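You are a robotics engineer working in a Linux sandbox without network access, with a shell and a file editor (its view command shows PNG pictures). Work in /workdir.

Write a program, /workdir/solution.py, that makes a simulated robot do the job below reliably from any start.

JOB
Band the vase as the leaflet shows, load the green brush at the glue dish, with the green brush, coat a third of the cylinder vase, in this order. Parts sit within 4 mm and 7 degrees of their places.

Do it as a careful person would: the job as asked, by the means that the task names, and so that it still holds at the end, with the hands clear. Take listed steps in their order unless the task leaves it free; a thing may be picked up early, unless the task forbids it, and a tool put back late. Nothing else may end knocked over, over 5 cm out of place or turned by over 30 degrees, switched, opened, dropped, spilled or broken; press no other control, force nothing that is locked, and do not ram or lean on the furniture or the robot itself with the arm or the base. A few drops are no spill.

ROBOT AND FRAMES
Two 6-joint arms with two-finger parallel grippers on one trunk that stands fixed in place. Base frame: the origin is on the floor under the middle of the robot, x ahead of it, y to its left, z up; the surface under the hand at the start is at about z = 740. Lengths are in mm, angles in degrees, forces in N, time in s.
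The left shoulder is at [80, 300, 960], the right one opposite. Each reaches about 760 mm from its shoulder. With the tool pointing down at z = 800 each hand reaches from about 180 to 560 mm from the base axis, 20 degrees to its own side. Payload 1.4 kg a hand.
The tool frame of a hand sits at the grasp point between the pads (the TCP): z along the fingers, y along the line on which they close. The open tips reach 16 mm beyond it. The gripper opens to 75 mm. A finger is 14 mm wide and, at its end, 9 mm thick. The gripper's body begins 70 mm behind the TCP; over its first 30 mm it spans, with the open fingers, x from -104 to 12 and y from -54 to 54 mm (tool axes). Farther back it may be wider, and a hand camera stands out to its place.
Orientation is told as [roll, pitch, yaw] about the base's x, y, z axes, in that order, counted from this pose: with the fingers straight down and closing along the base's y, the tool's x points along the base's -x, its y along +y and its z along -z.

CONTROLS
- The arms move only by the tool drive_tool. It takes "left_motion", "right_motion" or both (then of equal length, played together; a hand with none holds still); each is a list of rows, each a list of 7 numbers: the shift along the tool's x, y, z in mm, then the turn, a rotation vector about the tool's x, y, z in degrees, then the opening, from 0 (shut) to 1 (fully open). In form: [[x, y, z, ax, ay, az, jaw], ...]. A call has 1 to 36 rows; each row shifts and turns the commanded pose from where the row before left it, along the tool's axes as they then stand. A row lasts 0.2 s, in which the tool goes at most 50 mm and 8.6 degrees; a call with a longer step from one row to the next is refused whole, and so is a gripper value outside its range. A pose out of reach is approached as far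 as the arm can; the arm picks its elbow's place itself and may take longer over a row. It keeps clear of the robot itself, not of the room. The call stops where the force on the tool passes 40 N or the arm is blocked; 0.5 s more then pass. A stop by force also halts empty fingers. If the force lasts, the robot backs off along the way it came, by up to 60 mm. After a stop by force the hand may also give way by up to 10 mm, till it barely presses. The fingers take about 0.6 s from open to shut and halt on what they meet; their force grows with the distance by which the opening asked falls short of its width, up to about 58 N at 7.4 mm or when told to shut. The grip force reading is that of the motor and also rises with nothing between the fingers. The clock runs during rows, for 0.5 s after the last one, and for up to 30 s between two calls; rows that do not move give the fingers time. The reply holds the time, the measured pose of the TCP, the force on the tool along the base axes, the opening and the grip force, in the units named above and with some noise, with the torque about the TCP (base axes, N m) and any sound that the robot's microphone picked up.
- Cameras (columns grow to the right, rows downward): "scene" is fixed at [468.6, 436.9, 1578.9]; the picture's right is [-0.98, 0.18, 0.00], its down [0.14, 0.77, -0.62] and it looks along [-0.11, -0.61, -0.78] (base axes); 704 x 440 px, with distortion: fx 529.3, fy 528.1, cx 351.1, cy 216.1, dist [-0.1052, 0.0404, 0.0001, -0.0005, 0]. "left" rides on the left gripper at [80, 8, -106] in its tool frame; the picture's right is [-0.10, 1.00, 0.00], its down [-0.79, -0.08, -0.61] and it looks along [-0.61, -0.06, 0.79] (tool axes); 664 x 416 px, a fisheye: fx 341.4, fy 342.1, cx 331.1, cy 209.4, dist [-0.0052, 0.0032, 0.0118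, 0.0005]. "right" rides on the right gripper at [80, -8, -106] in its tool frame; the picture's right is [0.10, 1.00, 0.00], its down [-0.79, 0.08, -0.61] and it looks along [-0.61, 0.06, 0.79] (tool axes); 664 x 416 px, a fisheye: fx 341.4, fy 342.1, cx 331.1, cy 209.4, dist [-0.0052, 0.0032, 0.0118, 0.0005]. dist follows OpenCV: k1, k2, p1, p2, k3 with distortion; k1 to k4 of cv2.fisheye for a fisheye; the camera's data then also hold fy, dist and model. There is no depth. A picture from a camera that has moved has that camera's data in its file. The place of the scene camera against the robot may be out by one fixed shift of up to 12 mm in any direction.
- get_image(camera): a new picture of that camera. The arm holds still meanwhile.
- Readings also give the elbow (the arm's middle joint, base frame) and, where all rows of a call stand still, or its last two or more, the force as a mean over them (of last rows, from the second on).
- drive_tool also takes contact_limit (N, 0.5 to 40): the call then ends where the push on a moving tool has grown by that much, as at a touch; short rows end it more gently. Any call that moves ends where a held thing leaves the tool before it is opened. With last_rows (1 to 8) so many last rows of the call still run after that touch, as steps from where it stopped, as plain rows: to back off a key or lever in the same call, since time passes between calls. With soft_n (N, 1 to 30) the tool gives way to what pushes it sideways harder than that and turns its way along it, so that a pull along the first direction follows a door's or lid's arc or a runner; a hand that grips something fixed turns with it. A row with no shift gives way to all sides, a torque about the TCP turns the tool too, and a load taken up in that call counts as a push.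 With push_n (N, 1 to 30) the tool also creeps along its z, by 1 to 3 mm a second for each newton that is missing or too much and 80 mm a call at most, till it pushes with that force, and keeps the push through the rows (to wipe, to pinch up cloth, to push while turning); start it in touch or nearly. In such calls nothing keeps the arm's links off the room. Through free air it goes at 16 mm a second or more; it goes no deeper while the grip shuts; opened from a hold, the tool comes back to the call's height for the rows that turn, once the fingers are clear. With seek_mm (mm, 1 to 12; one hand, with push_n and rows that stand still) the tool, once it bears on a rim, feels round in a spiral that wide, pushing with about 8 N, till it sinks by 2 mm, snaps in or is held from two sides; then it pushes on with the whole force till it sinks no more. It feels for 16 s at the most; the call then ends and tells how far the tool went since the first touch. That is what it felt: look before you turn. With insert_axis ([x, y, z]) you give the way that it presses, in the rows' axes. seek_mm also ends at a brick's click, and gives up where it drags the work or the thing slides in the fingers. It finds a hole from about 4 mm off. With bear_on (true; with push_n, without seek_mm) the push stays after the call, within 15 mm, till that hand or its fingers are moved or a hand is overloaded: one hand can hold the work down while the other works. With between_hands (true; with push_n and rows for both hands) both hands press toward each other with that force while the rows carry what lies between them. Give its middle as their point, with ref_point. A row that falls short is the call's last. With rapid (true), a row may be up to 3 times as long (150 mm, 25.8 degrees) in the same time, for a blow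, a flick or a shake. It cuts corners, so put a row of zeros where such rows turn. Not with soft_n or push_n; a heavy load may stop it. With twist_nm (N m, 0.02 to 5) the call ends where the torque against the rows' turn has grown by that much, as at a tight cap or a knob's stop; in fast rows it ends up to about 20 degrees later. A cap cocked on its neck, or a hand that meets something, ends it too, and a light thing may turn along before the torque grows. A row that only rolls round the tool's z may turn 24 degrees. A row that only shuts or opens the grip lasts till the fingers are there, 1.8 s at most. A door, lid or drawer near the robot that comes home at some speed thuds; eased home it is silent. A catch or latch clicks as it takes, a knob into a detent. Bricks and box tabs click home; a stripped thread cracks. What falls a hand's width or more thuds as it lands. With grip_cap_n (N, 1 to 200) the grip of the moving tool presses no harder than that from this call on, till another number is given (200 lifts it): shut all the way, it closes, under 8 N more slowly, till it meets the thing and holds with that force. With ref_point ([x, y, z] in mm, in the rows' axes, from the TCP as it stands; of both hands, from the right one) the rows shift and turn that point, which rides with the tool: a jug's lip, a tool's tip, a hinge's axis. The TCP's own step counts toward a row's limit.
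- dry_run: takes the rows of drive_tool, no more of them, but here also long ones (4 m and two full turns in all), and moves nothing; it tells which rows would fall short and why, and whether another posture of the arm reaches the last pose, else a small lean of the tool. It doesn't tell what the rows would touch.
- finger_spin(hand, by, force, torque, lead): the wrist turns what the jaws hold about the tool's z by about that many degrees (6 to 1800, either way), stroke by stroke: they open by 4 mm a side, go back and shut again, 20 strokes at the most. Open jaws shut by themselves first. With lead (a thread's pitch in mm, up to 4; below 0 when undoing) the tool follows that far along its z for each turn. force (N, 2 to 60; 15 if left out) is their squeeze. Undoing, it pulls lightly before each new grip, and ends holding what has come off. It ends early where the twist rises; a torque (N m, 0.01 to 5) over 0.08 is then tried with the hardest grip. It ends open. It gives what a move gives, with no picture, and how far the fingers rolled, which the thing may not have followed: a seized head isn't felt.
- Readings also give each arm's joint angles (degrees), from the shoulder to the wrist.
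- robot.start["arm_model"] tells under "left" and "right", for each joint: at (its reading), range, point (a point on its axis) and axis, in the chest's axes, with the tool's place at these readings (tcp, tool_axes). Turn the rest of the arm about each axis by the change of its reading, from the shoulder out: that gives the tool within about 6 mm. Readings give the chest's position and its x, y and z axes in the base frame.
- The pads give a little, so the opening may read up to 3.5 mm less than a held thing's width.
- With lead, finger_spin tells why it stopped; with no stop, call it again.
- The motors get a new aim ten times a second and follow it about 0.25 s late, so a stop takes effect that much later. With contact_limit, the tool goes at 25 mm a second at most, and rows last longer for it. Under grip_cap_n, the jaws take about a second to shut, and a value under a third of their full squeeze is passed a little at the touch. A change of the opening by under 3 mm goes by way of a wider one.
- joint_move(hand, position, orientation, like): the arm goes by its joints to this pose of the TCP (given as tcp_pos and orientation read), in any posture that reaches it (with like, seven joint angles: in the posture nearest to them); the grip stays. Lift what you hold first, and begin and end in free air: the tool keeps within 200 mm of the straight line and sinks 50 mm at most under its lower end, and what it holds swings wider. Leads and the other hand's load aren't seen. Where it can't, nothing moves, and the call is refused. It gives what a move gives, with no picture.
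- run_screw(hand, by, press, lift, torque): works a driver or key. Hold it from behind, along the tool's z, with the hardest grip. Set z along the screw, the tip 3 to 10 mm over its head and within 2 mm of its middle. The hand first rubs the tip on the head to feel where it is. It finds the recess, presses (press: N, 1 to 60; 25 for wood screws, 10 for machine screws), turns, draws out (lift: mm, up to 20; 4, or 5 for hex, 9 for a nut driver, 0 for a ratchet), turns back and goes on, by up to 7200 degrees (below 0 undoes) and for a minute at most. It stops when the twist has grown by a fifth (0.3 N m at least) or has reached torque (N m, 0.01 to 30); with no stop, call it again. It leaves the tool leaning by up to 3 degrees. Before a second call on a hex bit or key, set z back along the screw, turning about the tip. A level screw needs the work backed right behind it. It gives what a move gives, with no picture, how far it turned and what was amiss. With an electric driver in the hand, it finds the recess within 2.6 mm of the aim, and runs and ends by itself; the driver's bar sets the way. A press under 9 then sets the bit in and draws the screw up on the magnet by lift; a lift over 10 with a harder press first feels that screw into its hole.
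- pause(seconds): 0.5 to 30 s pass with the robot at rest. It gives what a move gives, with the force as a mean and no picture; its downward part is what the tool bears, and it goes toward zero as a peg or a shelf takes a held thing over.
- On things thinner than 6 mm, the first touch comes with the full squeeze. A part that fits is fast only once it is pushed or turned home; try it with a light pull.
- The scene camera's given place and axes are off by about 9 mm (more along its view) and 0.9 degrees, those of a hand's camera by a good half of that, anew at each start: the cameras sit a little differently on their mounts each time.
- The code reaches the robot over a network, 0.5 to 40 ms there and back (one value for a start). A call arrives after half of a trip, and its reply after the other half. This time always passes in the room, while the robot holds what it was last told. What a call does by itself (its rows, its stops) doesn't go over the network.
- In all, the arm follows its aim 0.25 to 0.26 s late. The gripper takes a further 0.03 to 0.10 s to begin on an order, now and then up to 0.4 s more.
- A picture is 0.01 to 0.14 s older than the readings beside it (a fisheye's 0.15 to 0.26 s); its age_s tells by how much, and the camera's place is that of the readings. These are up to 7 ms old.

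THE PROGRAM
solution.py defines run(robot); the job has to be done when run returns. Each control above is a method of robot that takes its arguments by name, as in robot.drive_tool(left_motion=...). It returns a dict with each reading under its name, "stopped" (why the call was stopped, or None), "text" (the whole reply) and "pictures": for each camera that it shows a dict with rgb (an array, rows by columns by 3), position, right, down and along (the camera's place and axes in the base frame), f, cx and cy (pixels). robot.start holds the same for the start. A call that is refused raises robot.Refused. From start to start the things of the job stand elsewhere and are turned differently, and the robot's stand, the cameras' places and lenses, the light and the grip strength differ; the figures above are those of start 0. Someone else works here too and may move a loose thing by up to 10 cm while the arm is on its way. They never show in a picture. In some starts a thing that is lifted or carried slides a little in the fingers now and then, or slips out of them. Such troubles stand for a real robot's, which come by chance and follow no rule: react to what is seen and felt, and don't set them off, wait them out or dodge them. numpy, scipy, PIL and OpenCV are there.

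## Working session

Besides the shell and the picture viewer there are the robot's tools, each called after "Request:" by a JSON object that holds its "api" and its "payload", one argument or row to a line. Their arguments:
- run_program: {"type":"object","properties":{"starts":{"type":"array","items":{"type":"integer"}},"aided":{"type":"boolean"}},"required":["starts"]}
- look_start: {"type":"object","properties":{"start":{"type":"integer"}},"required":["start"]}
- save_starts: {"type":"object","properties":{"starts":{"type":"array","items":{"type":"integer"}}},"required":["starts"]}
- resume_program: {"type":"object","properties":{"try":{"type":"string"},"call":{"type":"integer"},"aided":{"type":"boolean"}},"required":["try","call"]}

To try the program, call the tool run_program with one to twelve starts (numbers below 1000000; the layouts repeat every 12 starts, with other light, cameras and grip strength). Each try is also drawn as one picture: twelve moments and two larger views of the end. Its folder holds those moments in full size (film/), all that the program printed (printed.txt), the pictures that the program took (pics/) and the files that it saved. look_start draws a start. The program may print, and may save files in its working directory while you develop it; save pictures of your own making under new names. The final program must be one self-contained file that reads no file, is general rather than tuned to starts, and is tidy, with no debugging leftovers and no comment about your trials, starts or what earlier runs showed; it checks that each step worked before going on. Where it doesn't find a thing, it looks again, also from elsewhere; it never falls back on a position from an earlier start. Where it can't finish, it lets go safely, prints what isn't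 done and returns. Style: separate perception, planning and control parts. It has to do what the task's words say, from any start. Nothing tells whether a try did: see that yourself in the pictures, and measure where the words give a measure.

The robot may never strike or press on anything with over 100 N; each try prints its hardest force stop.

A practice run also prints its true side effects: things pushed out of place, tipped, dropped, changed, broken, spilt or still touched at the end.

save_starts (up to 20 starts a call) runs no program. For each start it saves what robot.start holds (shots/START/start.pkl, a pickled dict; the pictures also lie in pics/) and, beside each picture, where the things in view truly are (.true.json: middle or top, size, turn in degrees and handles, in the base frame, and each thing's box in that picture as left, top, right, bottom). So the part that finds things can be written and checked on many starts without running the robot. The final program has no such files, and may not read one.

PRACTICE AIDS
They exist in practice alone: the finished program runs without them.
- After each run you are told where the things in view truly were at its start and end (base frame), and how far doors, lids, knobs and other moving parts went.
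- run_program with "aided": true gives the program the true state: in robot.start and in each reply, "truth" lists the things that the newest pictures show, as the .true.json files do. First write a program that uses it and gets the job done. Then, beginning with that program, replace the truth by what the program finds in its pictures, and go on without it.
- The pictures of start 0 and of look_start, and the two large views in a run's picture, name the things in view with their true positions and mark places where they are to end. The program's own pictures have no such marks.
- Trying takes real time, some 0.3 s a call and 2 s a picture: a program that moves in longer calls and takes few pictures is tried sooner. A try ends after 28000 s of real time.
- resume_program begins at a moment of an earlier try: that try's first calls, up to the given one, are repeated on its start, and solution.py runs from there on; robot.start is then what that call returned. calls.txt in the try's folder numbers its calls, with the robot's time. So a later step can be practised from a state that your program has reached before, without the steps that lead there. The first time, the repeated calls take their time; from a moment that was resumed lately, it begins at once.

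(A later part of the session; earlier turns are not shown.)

View /workdir/viz/a.png

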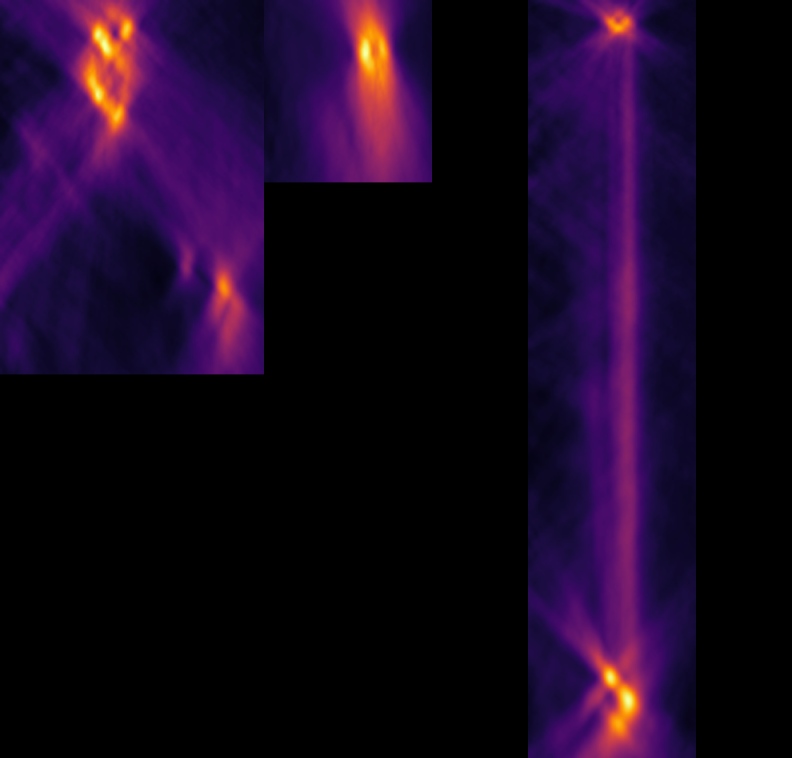

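```bash
cd /workdir && ls -la . src tools exp runs && wc -l src/*.py
```

```text
.:
total 52
drwxr-xr-x 10 agent agent 4096 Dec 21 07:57 .
drwxr-xr-x 22 root  root  4096 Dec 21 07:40 ..
drwxr-xr-x  2 agent agent 4096 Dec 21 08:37 exp
drwxr-xr-x  2 agent agent 4096 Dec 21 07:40 pics
drwxr-xr-x  7 agent agent 4096 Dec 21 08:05 runs
drwxr-xr-x 34 agent agent 4096 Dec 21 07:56 shots
-rw-r--r--  1 agent agent 7218 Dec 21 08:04 solution.py
drwxr-xr-x  2 agent agent 4096 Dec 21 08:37 src
drwxr-xr-x  3 agent agent 4096 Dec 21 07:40 start0
drwxr-xr-x  2 agent agent 4096 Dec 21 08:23 tools
drwxr-xr-x  2 agent agent 4096 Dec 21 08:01 viz

exp:
total 64
drwxr-xr-x  2 agent agent 4096 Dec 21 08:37 .
drwxr-xr-x 10 agent agent 4096 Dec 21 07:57 ..
-rw-r--r--  1 agent agent  528 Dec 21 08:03 a1.py
-rw-r--r--  1 agent agent 1579 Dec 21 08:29 a2.py
-rw-r--r--  1 agent agent 2394 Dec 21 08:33 a3.py
-rw-r--r--  1 agent agent 1536 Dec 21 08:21 a4.py
-rw-r--r--  1 agent agent  416 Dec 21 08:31 a5.py
-rw-r--r--  1 agent agent  579 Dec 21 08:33 a6.py
-rw-r--r--  1 agent agent 5302 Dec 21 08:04 base.py
-rw-r--r--  1 agent agent 2419 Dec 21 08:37 c1.py
-rw-r--r--  1 agent agent 1693 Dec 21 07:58 e1.py
-rw-r--r--  1 agent agent 1916 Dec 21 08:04 e2.py
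-rw-r--r--  1 agent agent 3451 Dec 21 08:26 f1.py
-rw-r--r--  1 agent agent  970 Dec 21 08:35 f2.py
-rw-r--r--  1 agent agent 4023 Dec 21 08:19 vis.py

runs:
total 28
drwxr-xr-x  7 agent agent 4096 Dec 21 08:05 .
drwxr-xr-x 10 agent agent 4096 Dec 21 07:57 ..
drwxr-xr-x  3 agent agent 4096 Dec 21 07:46 002_start2
drwxr-xr-x  3 agent agent 4096 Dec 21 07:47 003_start1
drwxr-xr-x  4 agent agent 4096 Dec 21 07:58 005_start2
drwxr-xr-x  4 agent agent 4096 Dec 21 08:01 006_start2
drwxr-xr-x  4 agent agent 4096 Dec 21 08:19 007_start7

src:
total 48
drwxr-xr-x  2 agent agent  4096 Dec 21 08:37 .
drwxr-xr-x 10 agent agent  4096 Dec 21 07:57 ..
-rw-r--r--  1 agent agent   470 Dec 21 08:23 00_head.py
-rw-r--r--  1 agent agent  2637 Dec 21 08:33 10_geometry.py
-rw-r--r--  1 agent agent  4717 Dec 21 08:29 20_body.py
-rw-r--r--  1 agent agent 11480 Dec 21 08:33 30_view.py
-rw-r--r--  1 agent agent  2162 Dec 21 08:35 35_shapes.py
-rw-r--r--  1 agent agent  5907 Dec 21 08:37 40_calibration.py

tools:
total 24
drwxr-xr-x  2 agent agent 4096 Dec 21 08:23 .
drwxr-xr-x 10 agent agent 4096 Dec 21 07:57 ..
-rw-r--r--  1 agent agent  371 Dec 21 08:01 crop.py
-rw-r--r--  1 agent agent 3766 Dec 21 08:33 dev.py
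-rw-r--r--  1 agent agent  737 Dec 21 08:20 grid.py
-rw-r--r--  1 agent agent  766 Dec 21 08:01 sheet.py
   14 src/00_head.py
  105 src/10_geometry.py
  102 src/20_body.py
  217 src/30_view.py
   44 src/35_shapes.py
  113 src/40_calibration.py
  595 total
```

```bash
cd /workdir && cat src/00_head.py src/10_geometry.py src/20_body.py
```

```text
"""Band the vase as the leaflet shows, load the green brush with glue and coat a third of the vase.

Parts of this file: geometry, the robot's body, perception, planning, control, and the job.
Lengths are in mm and angles in degrees; a pose is a 4 x 4 matrix in the base frame.
"""
import itertools
import math
from dataclasses import dataclass, field

import cv2
import numpy as np
from scipy.ndimage import maximum_filter
from scipy.spatial.transform import Rotation


# ======================================================================================
# Geometry
# ======================================================================================

X, Y, Z = np.eye(3)
RAD = math.pi / 180


def unit(v):
    v = np.asarray(v, float)
    return v / np.maximum(np.linalg.norm(v, axis=-1, keepdims=True), 1e-9)


def dot(a, b):
    return np.einsum("...k,...k", a, b)


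def length(v):
    return float(np.linalg.norm(v))


def turn(vector):
    """Rotation matrix of a rotation vector."""
    return cv2.Rodrigues(np.asarray(vector, float) * RAD)[0]


def turn_vector(rotation):
    return Rotation.from_matrix(rotation).as_rotvec(degrees=True)


def turn_between(a, b):
    """Rotation vector of the shortest turn that takes direction a to direction b."""
    return unit(np.cross(a, b)) * angle_between(a, b)


def angle_between(a, b):
    return math.degrees(math.atan2(length(np.cross(a, b)), float(np.dot(a, b))))


def heading(v):
    return math.degrees(math.atan2(v[1], v[0]))


def direction(yaw):
    return np.array([math.cos(yaw * RAD), math.sin(yaw * RAD), 0.0])


def wrap(angle):
    return (angle + 180) % 360 - 180


def pose(rotation=np.eye(3), position=(0, 0, 0)):
    matrix = np.eye(4)
    matrix[:3, :3] = rotation
    matrix[:3, 3] = position
    return matrix


def flat_pose(x, y, z, yaw=0.0):
    return pose(turn(yaw * Z), (x, y, z))


def inverse(frame):
    return pose(frame[:3, :3].T, -frame[:3, :3].T @ frame[:3, 3])


def carry(frame, points):
    """Points given in a frame, in the frame's parent."""
    return np.asarray(points, float) @ frame[:3, :3].T + frame[:3, 3]


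def local(frame, points):
    """Points given in a frame's parent, in the frame."""
    return (np.asarray(points, float) - frame[:3, 3]) @ frame[:3, :3]


def shifted(frame, shift):
    return pose(frame[:3, :3], frame[:3, 3] + shift)


def nudged(frame, step):
    """A frame shifted by step[:3] and turned about its own origin by step[3:], in parent axes."""
    return pose(turn(step[3:]) @ frame[:3, :3], frame[:3, 3] + step[:3])


def difference(frame, origin):
    """The step that nudges origin to frame."""
    return np.r_[frame[:3, 3] - origin[:3, 3], turn_vector(frame[:3, :3] @ origin[:3, :3].T)]


def transport(source, target):
    """Matrix that restates a small rigid step about one point as a step about another."""
    matrix = np.eye(6)
    matrix[:3, 3:] = np.cross(np.eye(3), np.asarray(target) - source).T * RAD
    return matrix


def blend(a, b, share):
    return nudged(a, difference(b, a) * share)


def tilt_of(frame):
    return angle_between(frame[:3, 2], Z)


# ======================================================================================
# The robot's body
# ======================================================================================

HANDS = ("left", "right")
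SIDE = {"left": 1, "right": -1}
OTHER = {"left": "right", "right": "left"}
FULL_OPENING = 75.0
FINGERS_DOWN = np.diag([-1.0, 1.0, -1.0])

UPPER_ARM, FOREARM, WRIST_LINK = 264.0, np.array([-60.0, 0.0, 245.0]), 73.8
WRIST_TO_TCP = np.array([44.2, 0.0, 166.5])
JOINT_AXES = np.array([Z, Y, Y, Y, X, Z])
JOINT_ZERO = np.array([0, 0, 0, 0, 90.0, 0])
JOINT_LOW = np.array([-145.0, -85.0, 22.0, -85.0, 6.0, -115.0])
JOINT_HIGH = np.array([145.0, 115.0, 170.0, 86.0, 174.0, 115.0])
LINK_MASSES = [(1, (0, 0, 132), 1.0), (2, (-50, 0, 130), 0.9), (3, (20, 0, 50), 0.45),
               (4, (0, 0, 30), 0.35), (5, (0, 0, 70), 0.55)]


def tool_rotation(yaw, tilt=0.0, lean=0.0):
    """Fingers down with the camera behind them as seen along `yaw`, then tilted that way and leant to its left."""
    return turn(yaw * Z) @ turn(-tilt * Y) @ turn(lean * X) @ FINGERS_DOWN


def read_pose(reply, hand):
    rotation = Rotation.from_euler("xyz", reply[hand + "_orientation"], degrees=True).as_matrix()
    return pose(rotation @ FINGERS_DOWN, reply[hand + "_tcp_pos"])


def link_frames(hand, joints):
    """Frames of the six joints and of the tool. Both arms count their angles as the right one does."""
    offsets = [(60, 300 * SIDE[hand], 960), 20 * X, UPPER_ARM * Z, FOREARM, WRIST_LINK * Z, 0 * Z]
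    frames = [pose()]
    for offset, axis, angle in zip(offsets, JOINT_AXES, joints - JOINT_ZERO):
        frames.append(frames[-1] @ pose(turn(axis * angle), offset))
    return frames[1:] + [frames[-1] @ pose(position=WRIST_TO_TCP)]


def tool_pose(hand, joints):
    return link_frames(hand, joints)[-1]


def solve_joints(hand, tool, slack=0.0):
    """Joint angles that give a tool pose, or None where it is out of reach."""
    wrist = carry(tool, -WRIST_TO_TCP) - (60, 300 * SIDE[hand], 960)
    swing = heading(wrist)
    rotation = turn(-swing * Z) @ tool[:3, :3]
    pitch = math.atan2(rotation[0, 2], rotation[2, 2]) % (2 * math.pi)
    out = math.hypot(wrist[0], wrist[1]) - 20 - WRIST_LINK * math.sin(pitch)
    up = wrist[2] - WRIST_LINK * math.cos(pitch)
    fore = math.hypot(FOREARM[0], FOREARM[2])
    cosine = (out ** 2 + up ** 2 - UPPER_ARM ** 2 - fore ** 2) / (2 * UPPER_ARM * fore)
    if abs(cosine) > 1:
        return None
    bend = math.acos(cosine)
    shoulder = math.atan2(out, up) - math.atan2(fore * math.sin(bend), UPPER_ARM + fore * cosine)
    elbow = bend + math.atan2(-FOREARM[0], FOREARM[2])
    sideways = math.asin(min(max(-rotation[1, 2], -1), 1))
    roll = math.atan2(rotation[1, 0], rotation[1, 1])
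    joints = np.r_[swing, np.degrees([shoulder, elbow, pitch - shoulder - elbow, sideways, roll])] + JOINT_ZERO
    return joints if np.all(joints >= JOINT_LOW - slack) and np.all(joints <= JOINT_HIGH + slack) else None


def joint_jacobian(frames, point):
    """Step of a frame at `point` on the tool per degree of each joint."""
    axes = np.array([frame[:3, :3] @ axis for frame, axis in zip(frames, JOINT_AXES)])
    levers = point - np.array([frame[:3, 3] for frame in frames[:6]])
    return np.r_[np.cross(axes, levers).T * RAD, axes.T]


def gravity_torques(frames):
    """The arm's own weight on each joint, in N m."""
    torques = np.zeros(6)
    for link, centre, mass in LINK_MASSES:
        lift = joint_jacobian(frames, carry(frames[link], centre))[2] / RAD
        torques[:link + 1] -= 9.81e-3 * mass * lift[:link + 1]
    return torques


def nominal_mount(hand):
    """The hand camera's pose in the tool frame."""
    side = SIDE[hand]
    axes = [[-0.0974 * side, 0.9952, 0], [-0.7871, -0.0769 * side, -0.612], [-0.6091, -0.0597 * side, 0.7908]]
    left, _, right = np.linalg.svd(np.transpose(axes))
    return pose(left @ right, (79.5, 7.75 * side, -107.1))


def box_points(xs, ys, zs):
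    return np.array(list(itertools.product(xs, ys, zs)), float)


def gripper_hulls(hand, opening):
    """Convex pieces that cover the gripper as its own camera sees it, in the tool frame."""
    tip = [(7.5, 0, 15.5), (7.5, 2.2, 14.5), (-4, 0, 15.5), (-16.4, 0, 1.6)]
    waist = [(7.5, 0, -12.7), (7.5, 6.8, -12.7), (-25.5, 0, -12.7)]
    root = [(7.5, 22.5, -50.5), (7.5, 26, -68), (7.5, 0, -68), (-62, 0, -68), (-62, 26, -68)]
    hulls = [(np.array(piece) + opening / 2 * Y) * [1, side, 1] for piece in (tip + waist, waist + root) for side in (-1, 1)]
    bar = box_points((0, 7.5), SIDE[hand] * (opening / 2 + np.linspace(-36, 26, 6)), (-64, -76))
    return hulls + [bar, box_points((-100, 1), np.linspace(-50, 50, 7), (-70.5, -100))]
```

```bash
cd /workdir && cat src/30_view.py src/35_shapes.py src/40_calibration.py
```

```text
# ======================================================================================
# Perception: pictures and outlines
# ======================================================================================

OPPONENT = np.array([[0.33, 0.45, 0.22], [-0.9, 0.0, 0.9], [-0.5, 1.0, -0.5]], np.float32)
ANY, BRIGHTER, BLUER, GREENER = np.zeros(3), X, Y, Z


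class View:
    """One picture, with its camera's lens and pose and the gradients that outlines are matched to."""

    def __init__(self, picture):
        left, _, right = np.linalg.svd(np.column_stack([picture["right"], picture["down"], picture["along"]]))
        self.given = pose(left @ right, picture["position"])
        self.pose = self.given
        self.focal = np.array([picture["f"], picture.get("fy", picture["f"])])
        self.centre = np.array([picture["cx"], picture["cy"]])
        self.lens = np.r_[picture.get("dist", []), np.zeros(5)]
        self.fisheye = picture.get("model") == "fisheye"
        rgb = np.asarray(picture["rgb"], np.float32)
        self.height, self.width = rgb.shape[:2]
        brightness = rgb.min(axis=2)
        low, high = np.percentile(brightness, [75, 95])
        white = np.maximum(np.median(rgb[(brightness >= low) & (brightness <= high)], axis=0), 20)
        self.rgb = cv2.GaussianBlur(rgb / white, (0, 0), 0.5)
        self.colour = self.rgb @ OPPONENT.T
        self.colour[..., 1:] = cv2.GaussianBlur(self.colour[..., 1:], (0, 0), 0.9)
        gain = 1 / (8 * np.sqrt(np.maximum(cv2.blur(self.colour[..., 0], (7, 7)), 0.15)))[..., None]
        self.dx = cv2.Sobel(self.colour, cv2.CV_32F, 1, 0) * gain
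        self.dy = cv2.Sobel(self.colour, cv2.CV_32F, 0, 1) * gain
        self.free = np.zeros((self.height, self.width), np.uint8)
        self.free[2:-2, 2:-2] = 1

    @property
    def eye(self):
        return self.pose[:3, 3]

    def project(self, points):
        """Pixels of points in the base frame; points out of the lens's field go far outside."""
        p = local(self.pose, points)
        across = np.hypot(p[..., 0], p[..., 1]) + 1e-9
        angle = np.arctan2(across, p[..., 2])
        k = self.lens
        if self.fisheye:
            a = np.minimum(angle, 1.35) ** 2
            plane = p[..., :2] * (angle * (1 + a * (k[0] + a * (k[1] + a * (k[2] + a * k[3])))) / across)[..., None]
        else:
            plane = p[..., :2] * (np.tan(np.minimum(angle, 1.1)) / across)[..., None]
            x, y = plane[..., 0], plane[..., 1]
            r = x * x + y * y
            skew = np.stack([2 * k[2] * x * y + k[3] * (r + 2 * x * x), k[2] * (r + 2 * y * y) + 2 * k[3] * x * y], -1)
            r = np.minimum(r, 1.0)
            plane = plane * (1 + r * (k[0] + r * (k[1] + r * k[4])))[..., None] + skew
        return plane * self.focal + self.centre

    def rays(self, pixels):
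        """Unit directions, in the base frame, in which these pixels look."""
        plane = (np.asarray(pixels, float) - self.centre) / self.focal
        bent = np.linalg.norm(plane, axis=-1) + 1e-9
        true, k = bent, self.lens
        for _ in range(8):
            a = true * true
            true = bent / (1 + a * (k[0] + a * (k[1] + (a * (k[2] + a * k[3]) if self.fisheye else a * k[4]))))
        angle = true if self.fisheye else np.arctan(true)
        ray = np.concatenate([plane * (np.sin(angle) / bent)[..., None], np.cos(angle)[..., None]], -1)
        return ray @ self.pose[:3, :3].T

    def on_level(self, pixels, z):
        rays = self.rays(pixels)
        return self.eye + rays * ((z - self.eye[2]) / np.minimum(rays[..., 2], -1e-3))[..., None]

    def sample(self, image, pixels, smooth=True):
        """Values of an image of this view at pixels of any shape; zero outside of it."""
        flat = np.asarray(pixels, np.float32).reshape(-1, 2)
        count = len(flat)
        grid = np.zeros((count // 1024 + 1, 1024, 2), np.float32)
        grid.reshape(-1, 2)[:count] = flat
        values = cv2.remap(image, grid, None, cv2.INTER_LINEAR if smooth else cv2.INTER_NEAREST)
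        return values.reshape(grid.size // 2, -1)[:count].reshape(np.shape(pixels)[:-1] + image.shape[2:])

    def sees(self, points):
        return self.sample(self.free, self.project(points), smooth=False) > 0

    def hide(self, points, margin=2):
        """Mark what a convex body covers as not to be looked at."""
        pixels = np.clip(self.project(points), -2000, 2000)
        hull = cv2.convexHull(np.round(pixels).astype(np.int32))
        cv2.fillConvexPoly(self.free, hull, 0)
        cv2.polylines(self.free, [hull], True, 0, 2 * margin + 1)

    def edge_strength(self, pixels, normals, change):
        """How much of an edge lies across the normals: of the given change of colour, or of any if that is zero."""
        dx, dy = self.sample(self.dx, pixels), self.sample(self.dy, pixels)
        nx, ny = normals[..., :1].astype(np.float32), normals[..., 1:].astype(np.float32)
        across, along = dx * nx + dy * ny, dy * nx - dx * ny
        any_change = np.sqrt(dot(across, across)) - 0.7 * np.sqrt(dot(along, along))
        this_change = dot(across, change) - 0.7 * np.abs(dot(along, change))
        strength = np.where(change.any(axis=-1), this_change, any_change)
        return np.maximum(strength, 0) * self.sample(self.free, pixels, smooth=False)


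@dataclass
class Outline:
    """Points on a thing's visible edges, in its own frame.

    `change` is how the colour changes toward the side that `outward` points to, and `contrast` is
    the edge strength from which an edge counts as half sure."""
    points: np.ndarray
    tangents: np.ndarray
    outward: np.ndarray
    change: np.ndarray
    contrast: np.ndarray

    @staticmethod
    def of(points, tangents, outward, change=ANY, contrast=0.015, keep=True):
        count = len(points)
        parts = [np.broadcast_to(v, (count, 3)) for v in (points, tangents, outward, change)]
        parts.append(np.broadcast_to(contrast, count))
        return Outline(*(part[np.broadcast_to(keep, count)] for part in parts))

    @staticmethod
    def line(a, b, count, outward, **style):
        share = (np.arange(count)[:, None] + 0.5) / count
        a, b = np.asarray(a, float), np.asarray(b, float)
        return Outline.of(a + (b - a) * share, unit(b - a), outward, **style)

    @staticmethod
    def join(outlines):
        return Outline(*(np.concatenate(parts) for parts in zip(*(vars(o).values() for o in outlines))))

    def only(self, keep):
        return Outline(*(part[keep] for part in vars(self).values()))

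    def in_view(self, view, frame):
        """The points' places, their pixels, and the picture's outward normals there."""
        points = carry(frame, self.points)
        pixels = view.project(points)
        along = unit(view.project(points + 0.5 * self.tangents @ frame[:3, :3].T) - pixels)
        normals = np.stack([along[:, 1], -along[:, 0]], axis=1)
        beyond = view.project(points + 0.5 * self.outward @ frame[:3, :3].T) - pixels
        return points, pixels, normals * np.where((beyond * normals).sum(1) < 0, -1, 1)[:, None]


@dataclass
class Match:
    """A pose fitted to pictures: `support` is the share of the seen outline that met an edge."""
    pose: np.ndarray
    support: float = 0.0
    seen: int = 0
    information: np.ndarray = field(default_factory=lambda: np.zeros((6, 6)))


def edges_near(view, outline, frame, covariance, peaks=5):
    """For each outline point: its pixel shift per step of the frame, and the edges along its normal."""
    points, pixels, normals = outline.in_view(view, frame)
    slope = np.stack([((view.project(points + 0.2 * axis) - pixels) * normals).sum(1) for axis in (X, Y, Z)], 1) / 0.2
    jacobian = np.c_[slope, np.cross(points - frame[:3, 3], slope) * RAD]
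    visible = view.sample(view.free, pixels, smooth=False) > 0
    jacobian, pixels, normals, outline = jacobian[visible], pixels[visible], normals[visible], outline.only(visible)
    if not visible.any():
        return jacobian, np.zeros((0, peaks)), np.zeros((0, peaks))
    reach = np.clip(2.5 * np.sqrt(np.einsum("ni,ij,nj->n", jacobian, covariance, jacobian)) + 2, 3, 60)
    offsets = np.arange(-math.ceil(reach.max()), math.ceil(reach.max()) + 0.5)
    probes = pixels[:, None] + offsets[:, None] * normals[:, None]
    tangents = normals[:, None, ::-1] * [1, -1]
    profile = sum(view.edge_strength(probes + side * tangents, normals[:, None], outline.change[:, None])
                  for side in (-1, 0, 1)) / 3
    before, here, after = profile[:, :-2], profile[:, 1:-1], profile[:, 2:]
    places = offsets[1:-1] + 0.5 * (before - after) / np.minimum(before - 2 * here + after, -1e-9)
    crest = (here >= before) & (here > after) & (np.abs(offsets[1:-1]) <= reach[:, None])
    sureness = crest * here ** 2 / (here ** 2 + outline.contrast[:, None] ** 2)
    best = np.argsort(-sureness, axis=1)[:, :peaks]
    sureness = np.take_along_axis(sureness, best, 1)
    return jacobian, np.where(sureness > 0, np.take_along_axis(places, best, 1), 0), sureness


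def best_step(jacobian, places, sureness, mean, covariance, tries):
    """The step, near `mean`, that lays most outline points on edges. Also gives each point's weight."""
    precision = np.linalg.inv(covariance)
    draws = np.random.default_rng(0).standard_normal((tries, 6)) @ np.linalg.cholesky(covariance).T
    steps = np.vstack([np.zeros(6), mean, mean + draws])
    spread = float(np.sqrt(np.einsum("ni,ij,nj->n", jacobian, covariance, jacobian).mean()))
    widths = np.geomspace(max(spread / 3, 1.0) if tries else 1.0, 0.6, 7)
    for width, kept in zip(widths, (60, 30, 15, 8, 4, 2, 1)):
        for _ in range(2):
            gaps = places - (steps @ jacobian.T)[..., None]
            votes = sureness * np.exp(-0.5 * np.minimum((gaps / width) ** 2, 40))
            pick = votes.argmax(2)[..., None]
            weights = np.take_along_axis(votes, pick, 2)[..., 0]
            cost = 0.5 * np.einsum("ki,ij,kj->k", steps - mean, precision, steps - mean)
            order = np.argsort(cost - weights.sum(1))[:kept]
            weights, aims = weights[order], places[np.arange(len(places)), pick[order, :, 0]]
            normal = np.einsum("kn,ni,nj->kij", weights / width ** 2, jacobian, jacobian, optimize=True) + precision
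            right = (weights * aims / width ** 2) @ jacobian + precision @ mean
            steps = np.linalg.solve(normal, right[..., None])[..., 0]
    return steps[0], weights[0]


def align(views, shape, guess, spread, tries=300):
    """Fit a shape's pose to the edges in some views.

    shape(eye) gives the Outline as seen from a point in the shape's frame. spread is the guess's
    uncertainty: six standard deviations or their covariance."""
    covariance = np.diag(np.square(spread)) if np.ndim(spread) == 1 else spread
    covariance = covariance + 1e-6 * np.eye(6)
    match = Match(guess)
    for scale, draws in ((1.0, tries), (0.1, tries // 3), (0.0, 0)):
        frame = match.pose
        found = [edges_near(v, shape(local(frame, v.eye)), frame, covariance * scale) for v in views]
        jacobian, places, sureness = (np.concatenate(part) for part in zip(*found))
        if len(jacobian) < 8:
            return Match(guess)
        step, weights = best_step(jacobian, places, sureness, difference(guess, frame), covariance, draws)
        match = Match(nudged(frame, step), float(weights.mean()), len(weights), (jacobian.T * weights) @ jacobian)
    return match


# ======================================================================================
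# Perception: what the things look like
# ======================================================================================

TABLE_Z = 740.0
BOARD_Z, BOARD_HALF, BOARD_RIM = 748.0, np.array([200.0, 110.0]), 2.2


def finger_shape(hand, opening):
    """The fingers' outline as the hand's camera sees it, in the tool frame."""
    outer = np.array([(7.5, 2.1, 13.4), (7.5, 6.8, -12.7), (7.5, 22.5, -50.5)])
    inner = np.array([(0.1, 0, 15.4), (-4.1, 0, 15.2), (-16.4, 0, 1.6), (-43.1, 0, -39.0)])
    tip = np.array([(7.5, 0.3, 13.7), (7.5, 1.7, 13.7)])
    style = dict(change=BRIGHTER, contrast=0.04)
    lines = []
    for side in (-1, 1):
        for corners, counts, outward in ((outer, (12, 24), side * Y), (inner, (4, 12, 10), -side * Y), (tip, (3,), Z)):
            corners = (corners + opening / 2 * Y) * [1, side, 1]
            lines += [Outline.line(a, b, count, outward, **style) for a, b, count in zip(corners, corners[1:], counts)]
    side = SIDE[hand]
    lines.append(Outline.line((7.5, side * (opening / 2 - 15), -63.9), (7.5, side * (opening / 2 - 30), -63.9), 8, Z, **style))
    lines.append(Outline.line((0.6, -side, -70.55), (0.6, -13 * side, -70.55), 8, Z, **style))
    outline = Outline.join(lines)
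    return lambda eye: outline


def rectangle_sides(half):
    corners = np.c_[np.multiply(half, [[1, 1], [-1, 1], [-1, -1], [1, -1]]), np.zeros(4)]
    return [(a, b, np.cross(unit(b - a), Z)) for a, b in zip(corners, np.roll(corners, -1, axis=0))]


def board_shape(eye):
    """The board's far edges against the table and the near edges of its felt; the frame is on its top."""
    lines = []
    for a, b, outward in rectangle_sides(BOARD_HALF):
        count = int(length(b - a) / 6)
        if (eye - a) @ outward > -0.1 * eye[2]:
            inset = BOARD_RIM * outward
            lines.append(Outline.line(a - inset, b - inset, count, outward, change=-BLUER, contrast=0.015))
        else:
            lines.append(Outline.line(a, b, count, outward, change=unit(BRIGHTER - BLUER), contrast=0.04))
    return Outline.join(lines)


# ======================================================================================
# Perception: where the hands and cameras truly are
# ======================================================================================

BACKLASH = np.array([0.135, 0.04, 0.0, 0.07, 0.095, 0.2])
JOINT_FLEX = np.array([0.0, 0.0, -0.05, 0.5, 0.9, 0.0])
ARM_SPREAD = np.array([1.0, 1.0, 1.0, 2.0, 2.0, 2.8,        # the joints' zeros
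                       0.0, 0.1, 0.15, 0.3, 0.3, 0.0,       # their flex, per N m
                       1.0, 1.0, 1.0, 0.35, 0.35, 0.35,     # the camera on its mount
                       5.0, 4.0, 3.0, 0.4, 0.6, 0.1]) + 1e-3  # the arm on the trunk
SCENE_SPREAD = np.array([9.0, 9.0, 10.0, 0.6, 0.6, 0.6])
POSTURE_SPREAD = np.array([0.6, 0.6, 0.6, 0.12, 0.12, 0.12])
PIXEL_SPREAD = 1.0


@dataclass
class Posture:
    """An arm as its motors read, and on which side of its backlash (-1 to 1) each joint rests."""
    hand: str
    joints: np.ndarray
    side: np.ndarray = field(default_factory=lambda: np.zeros(6))
    opening: float = FULL_OPENING


class Calibration:
    """A Kalman filter over the arms' hidden errors, the scene camera's, and the board's place."""
    PART = {"left": slice(0, 24), "right": slice(24, 48), "scene": slice(48, 54), "board": slice(54, 57)}

    def __init__(self):
        self.state = np.zeros(57)
        self.covariance = np.diag(np.r_[ARM_SPREAD, ARM_SPREAD, SCENE_SPREAD, 10, 10, 2.5] ** 2)
        self.mount = {hand: nominal_mount(hand) for hand in HANDS}
        self.mount_support = dict.fromkeys(HANDS, 0.0)

    @property
    def board(self):
        x, y, yaw = self.state[self.PART["board"]]
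        return flat_pose(x, y, BOARD_Z, yaw)

    def tool(self, posture):
        """The true pose of the tool."""
        zeros, flex, mount, trunk = self.state[self.PART[posture.hand]].reshape(4, 6)
        torques = gravity_torques(link_frames(posture.hand, posture.joints))
        frames = link_frames(posture.hand, posture.joints + zeros + (JOINT_FLEX + flex) * torques - BACKLASH * posture.side)
        foot = pose(position=frames[0][:3, 3])
        camera = self.mount[posture.hand]
        return nudged(foot, trunk) @ inverse(foot) @ frames[-1] @ nudged(camera, mount) @ inverse(camera)

    def joints_for(self, hand, tool, side=np.zeros(6), slack=0.0):
        """The motor angles that truly put the tool at a pose, or None."""
        read = tool
        for _ in range(3):
            joints = solve_joints(hand, read, slack + 8)
            if joints is None:
                return None
            read = tool_pose(hand, joints) @ inverse(self.tool(Posture(hand, joints, side))) @ tool
        return solve_joints(hand, read, slack)

    def camera(self, view, posture):
        """A camera's expected pose, and its step per unit of each number of the state."""
        slopes = np.zeros((6, len(self.state)))
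        if posture is None:
            slopes[:, self.PART["scene"]] = np.eye(6)
            return nudged(view.given, self.state[self.PART["scene"]]), slopes
        camera = self.tool(posture) @ self.mount[posture.hand]
        frames = link_frames(posture.hand, posture.joints)
        joints = joint_jacobian(frames, camera[:3, 3])
        slopes[:, self.PART[posture.hand]] = np.c_[joints, joints * gravity_torques(frames), np.kron(np.eye(2), frames[-1][:3, :3]),
                                                   transport(frames[0][:3, 3], camera[:3, 3])]
        return camera, slopes

    def find_mount(self, view, posture):
        """Learn where the camera sits on the hand from how it sees the fingers."""
        view.pose = nominal_mount(posture.hand)
        about = transport(view.eye, np.zeros(3))
        covariance = about @ np.diag(np.square([4.5, 3.5, 5.0, 0.3, 0.05, 0.3])) @ about.T
        match = align([view], finger_shape(posture.hand, posture.opening), pose(), covariance, 900)
        if match.support > self.mount_support[posture.hand]:
            self.mount[posture.hand] = inverse(match.pose) @ view.pose
            self.mount_support[posture.hand] = match.support

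    def learn(self, view, posture, least_support=0.5):
        """Match the board in a view, update the state from it and set the view's true pose."""
        view.pose, slopes = self.camera(view, posture)
        board = self.board
        about = transport(view.eye, board[:3, 3])
        seeming = -about @ slopes
        seeming[[0, 1, 5], np.arange(54, 57)] = 1
        own = np.diag(POSTURE_SPREAD ** 2) * (posture is not None)
        expected = seeming @ self.covariance @ seeming.T + about @ own @ about.T
        loose = np.trace(expected[:3, :3]) > 40
        match = align([view], board_shape, board, expected * 1.5, 1500 if loose else 100)
        if match.support < least_support or match.seen < (70 if loose else 30):
            return False
        step = difference(match.pose, board)
        gain = np.linalg.solve(np.eye(6) + match.information @ expected / PIXEL_SPREAD ** 2, match.information / PIXEL_SPREAD ** 2)
        pull = np.linalg.solve(expected * 1.5 + 1e-6 * np.eye(6), step)
        pull = pull + gain @ (step - expected @ pull)
        if pull @ expected @ pull > 40:
            return False
        self.state = self.state + self.covariance @ seeming.T @ pull
        self.covariance = self.covariance - self.covariance @ seeming.T @ gain @ seeming @ self.covariance
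        view.pose = nudged(self.camera(view, posture)[0], -own @ about.T @ pull)
        return True

    def doubt(self, view, posture, point):
        """Standard deviation, in mm, of where a view puts a point relative to the board."""
        camera, slopes = self.camera(view, posture)
        slopes = transport(camera[:3, 3], point)[:3] @ slopes
        slopes[:, 54:] -= transport(self.board[:3, 3], point)[:3, [0, 1, 5]]
        return math.sqrt(np.trace(slopes @ self.covariance @ slopes.T))
```

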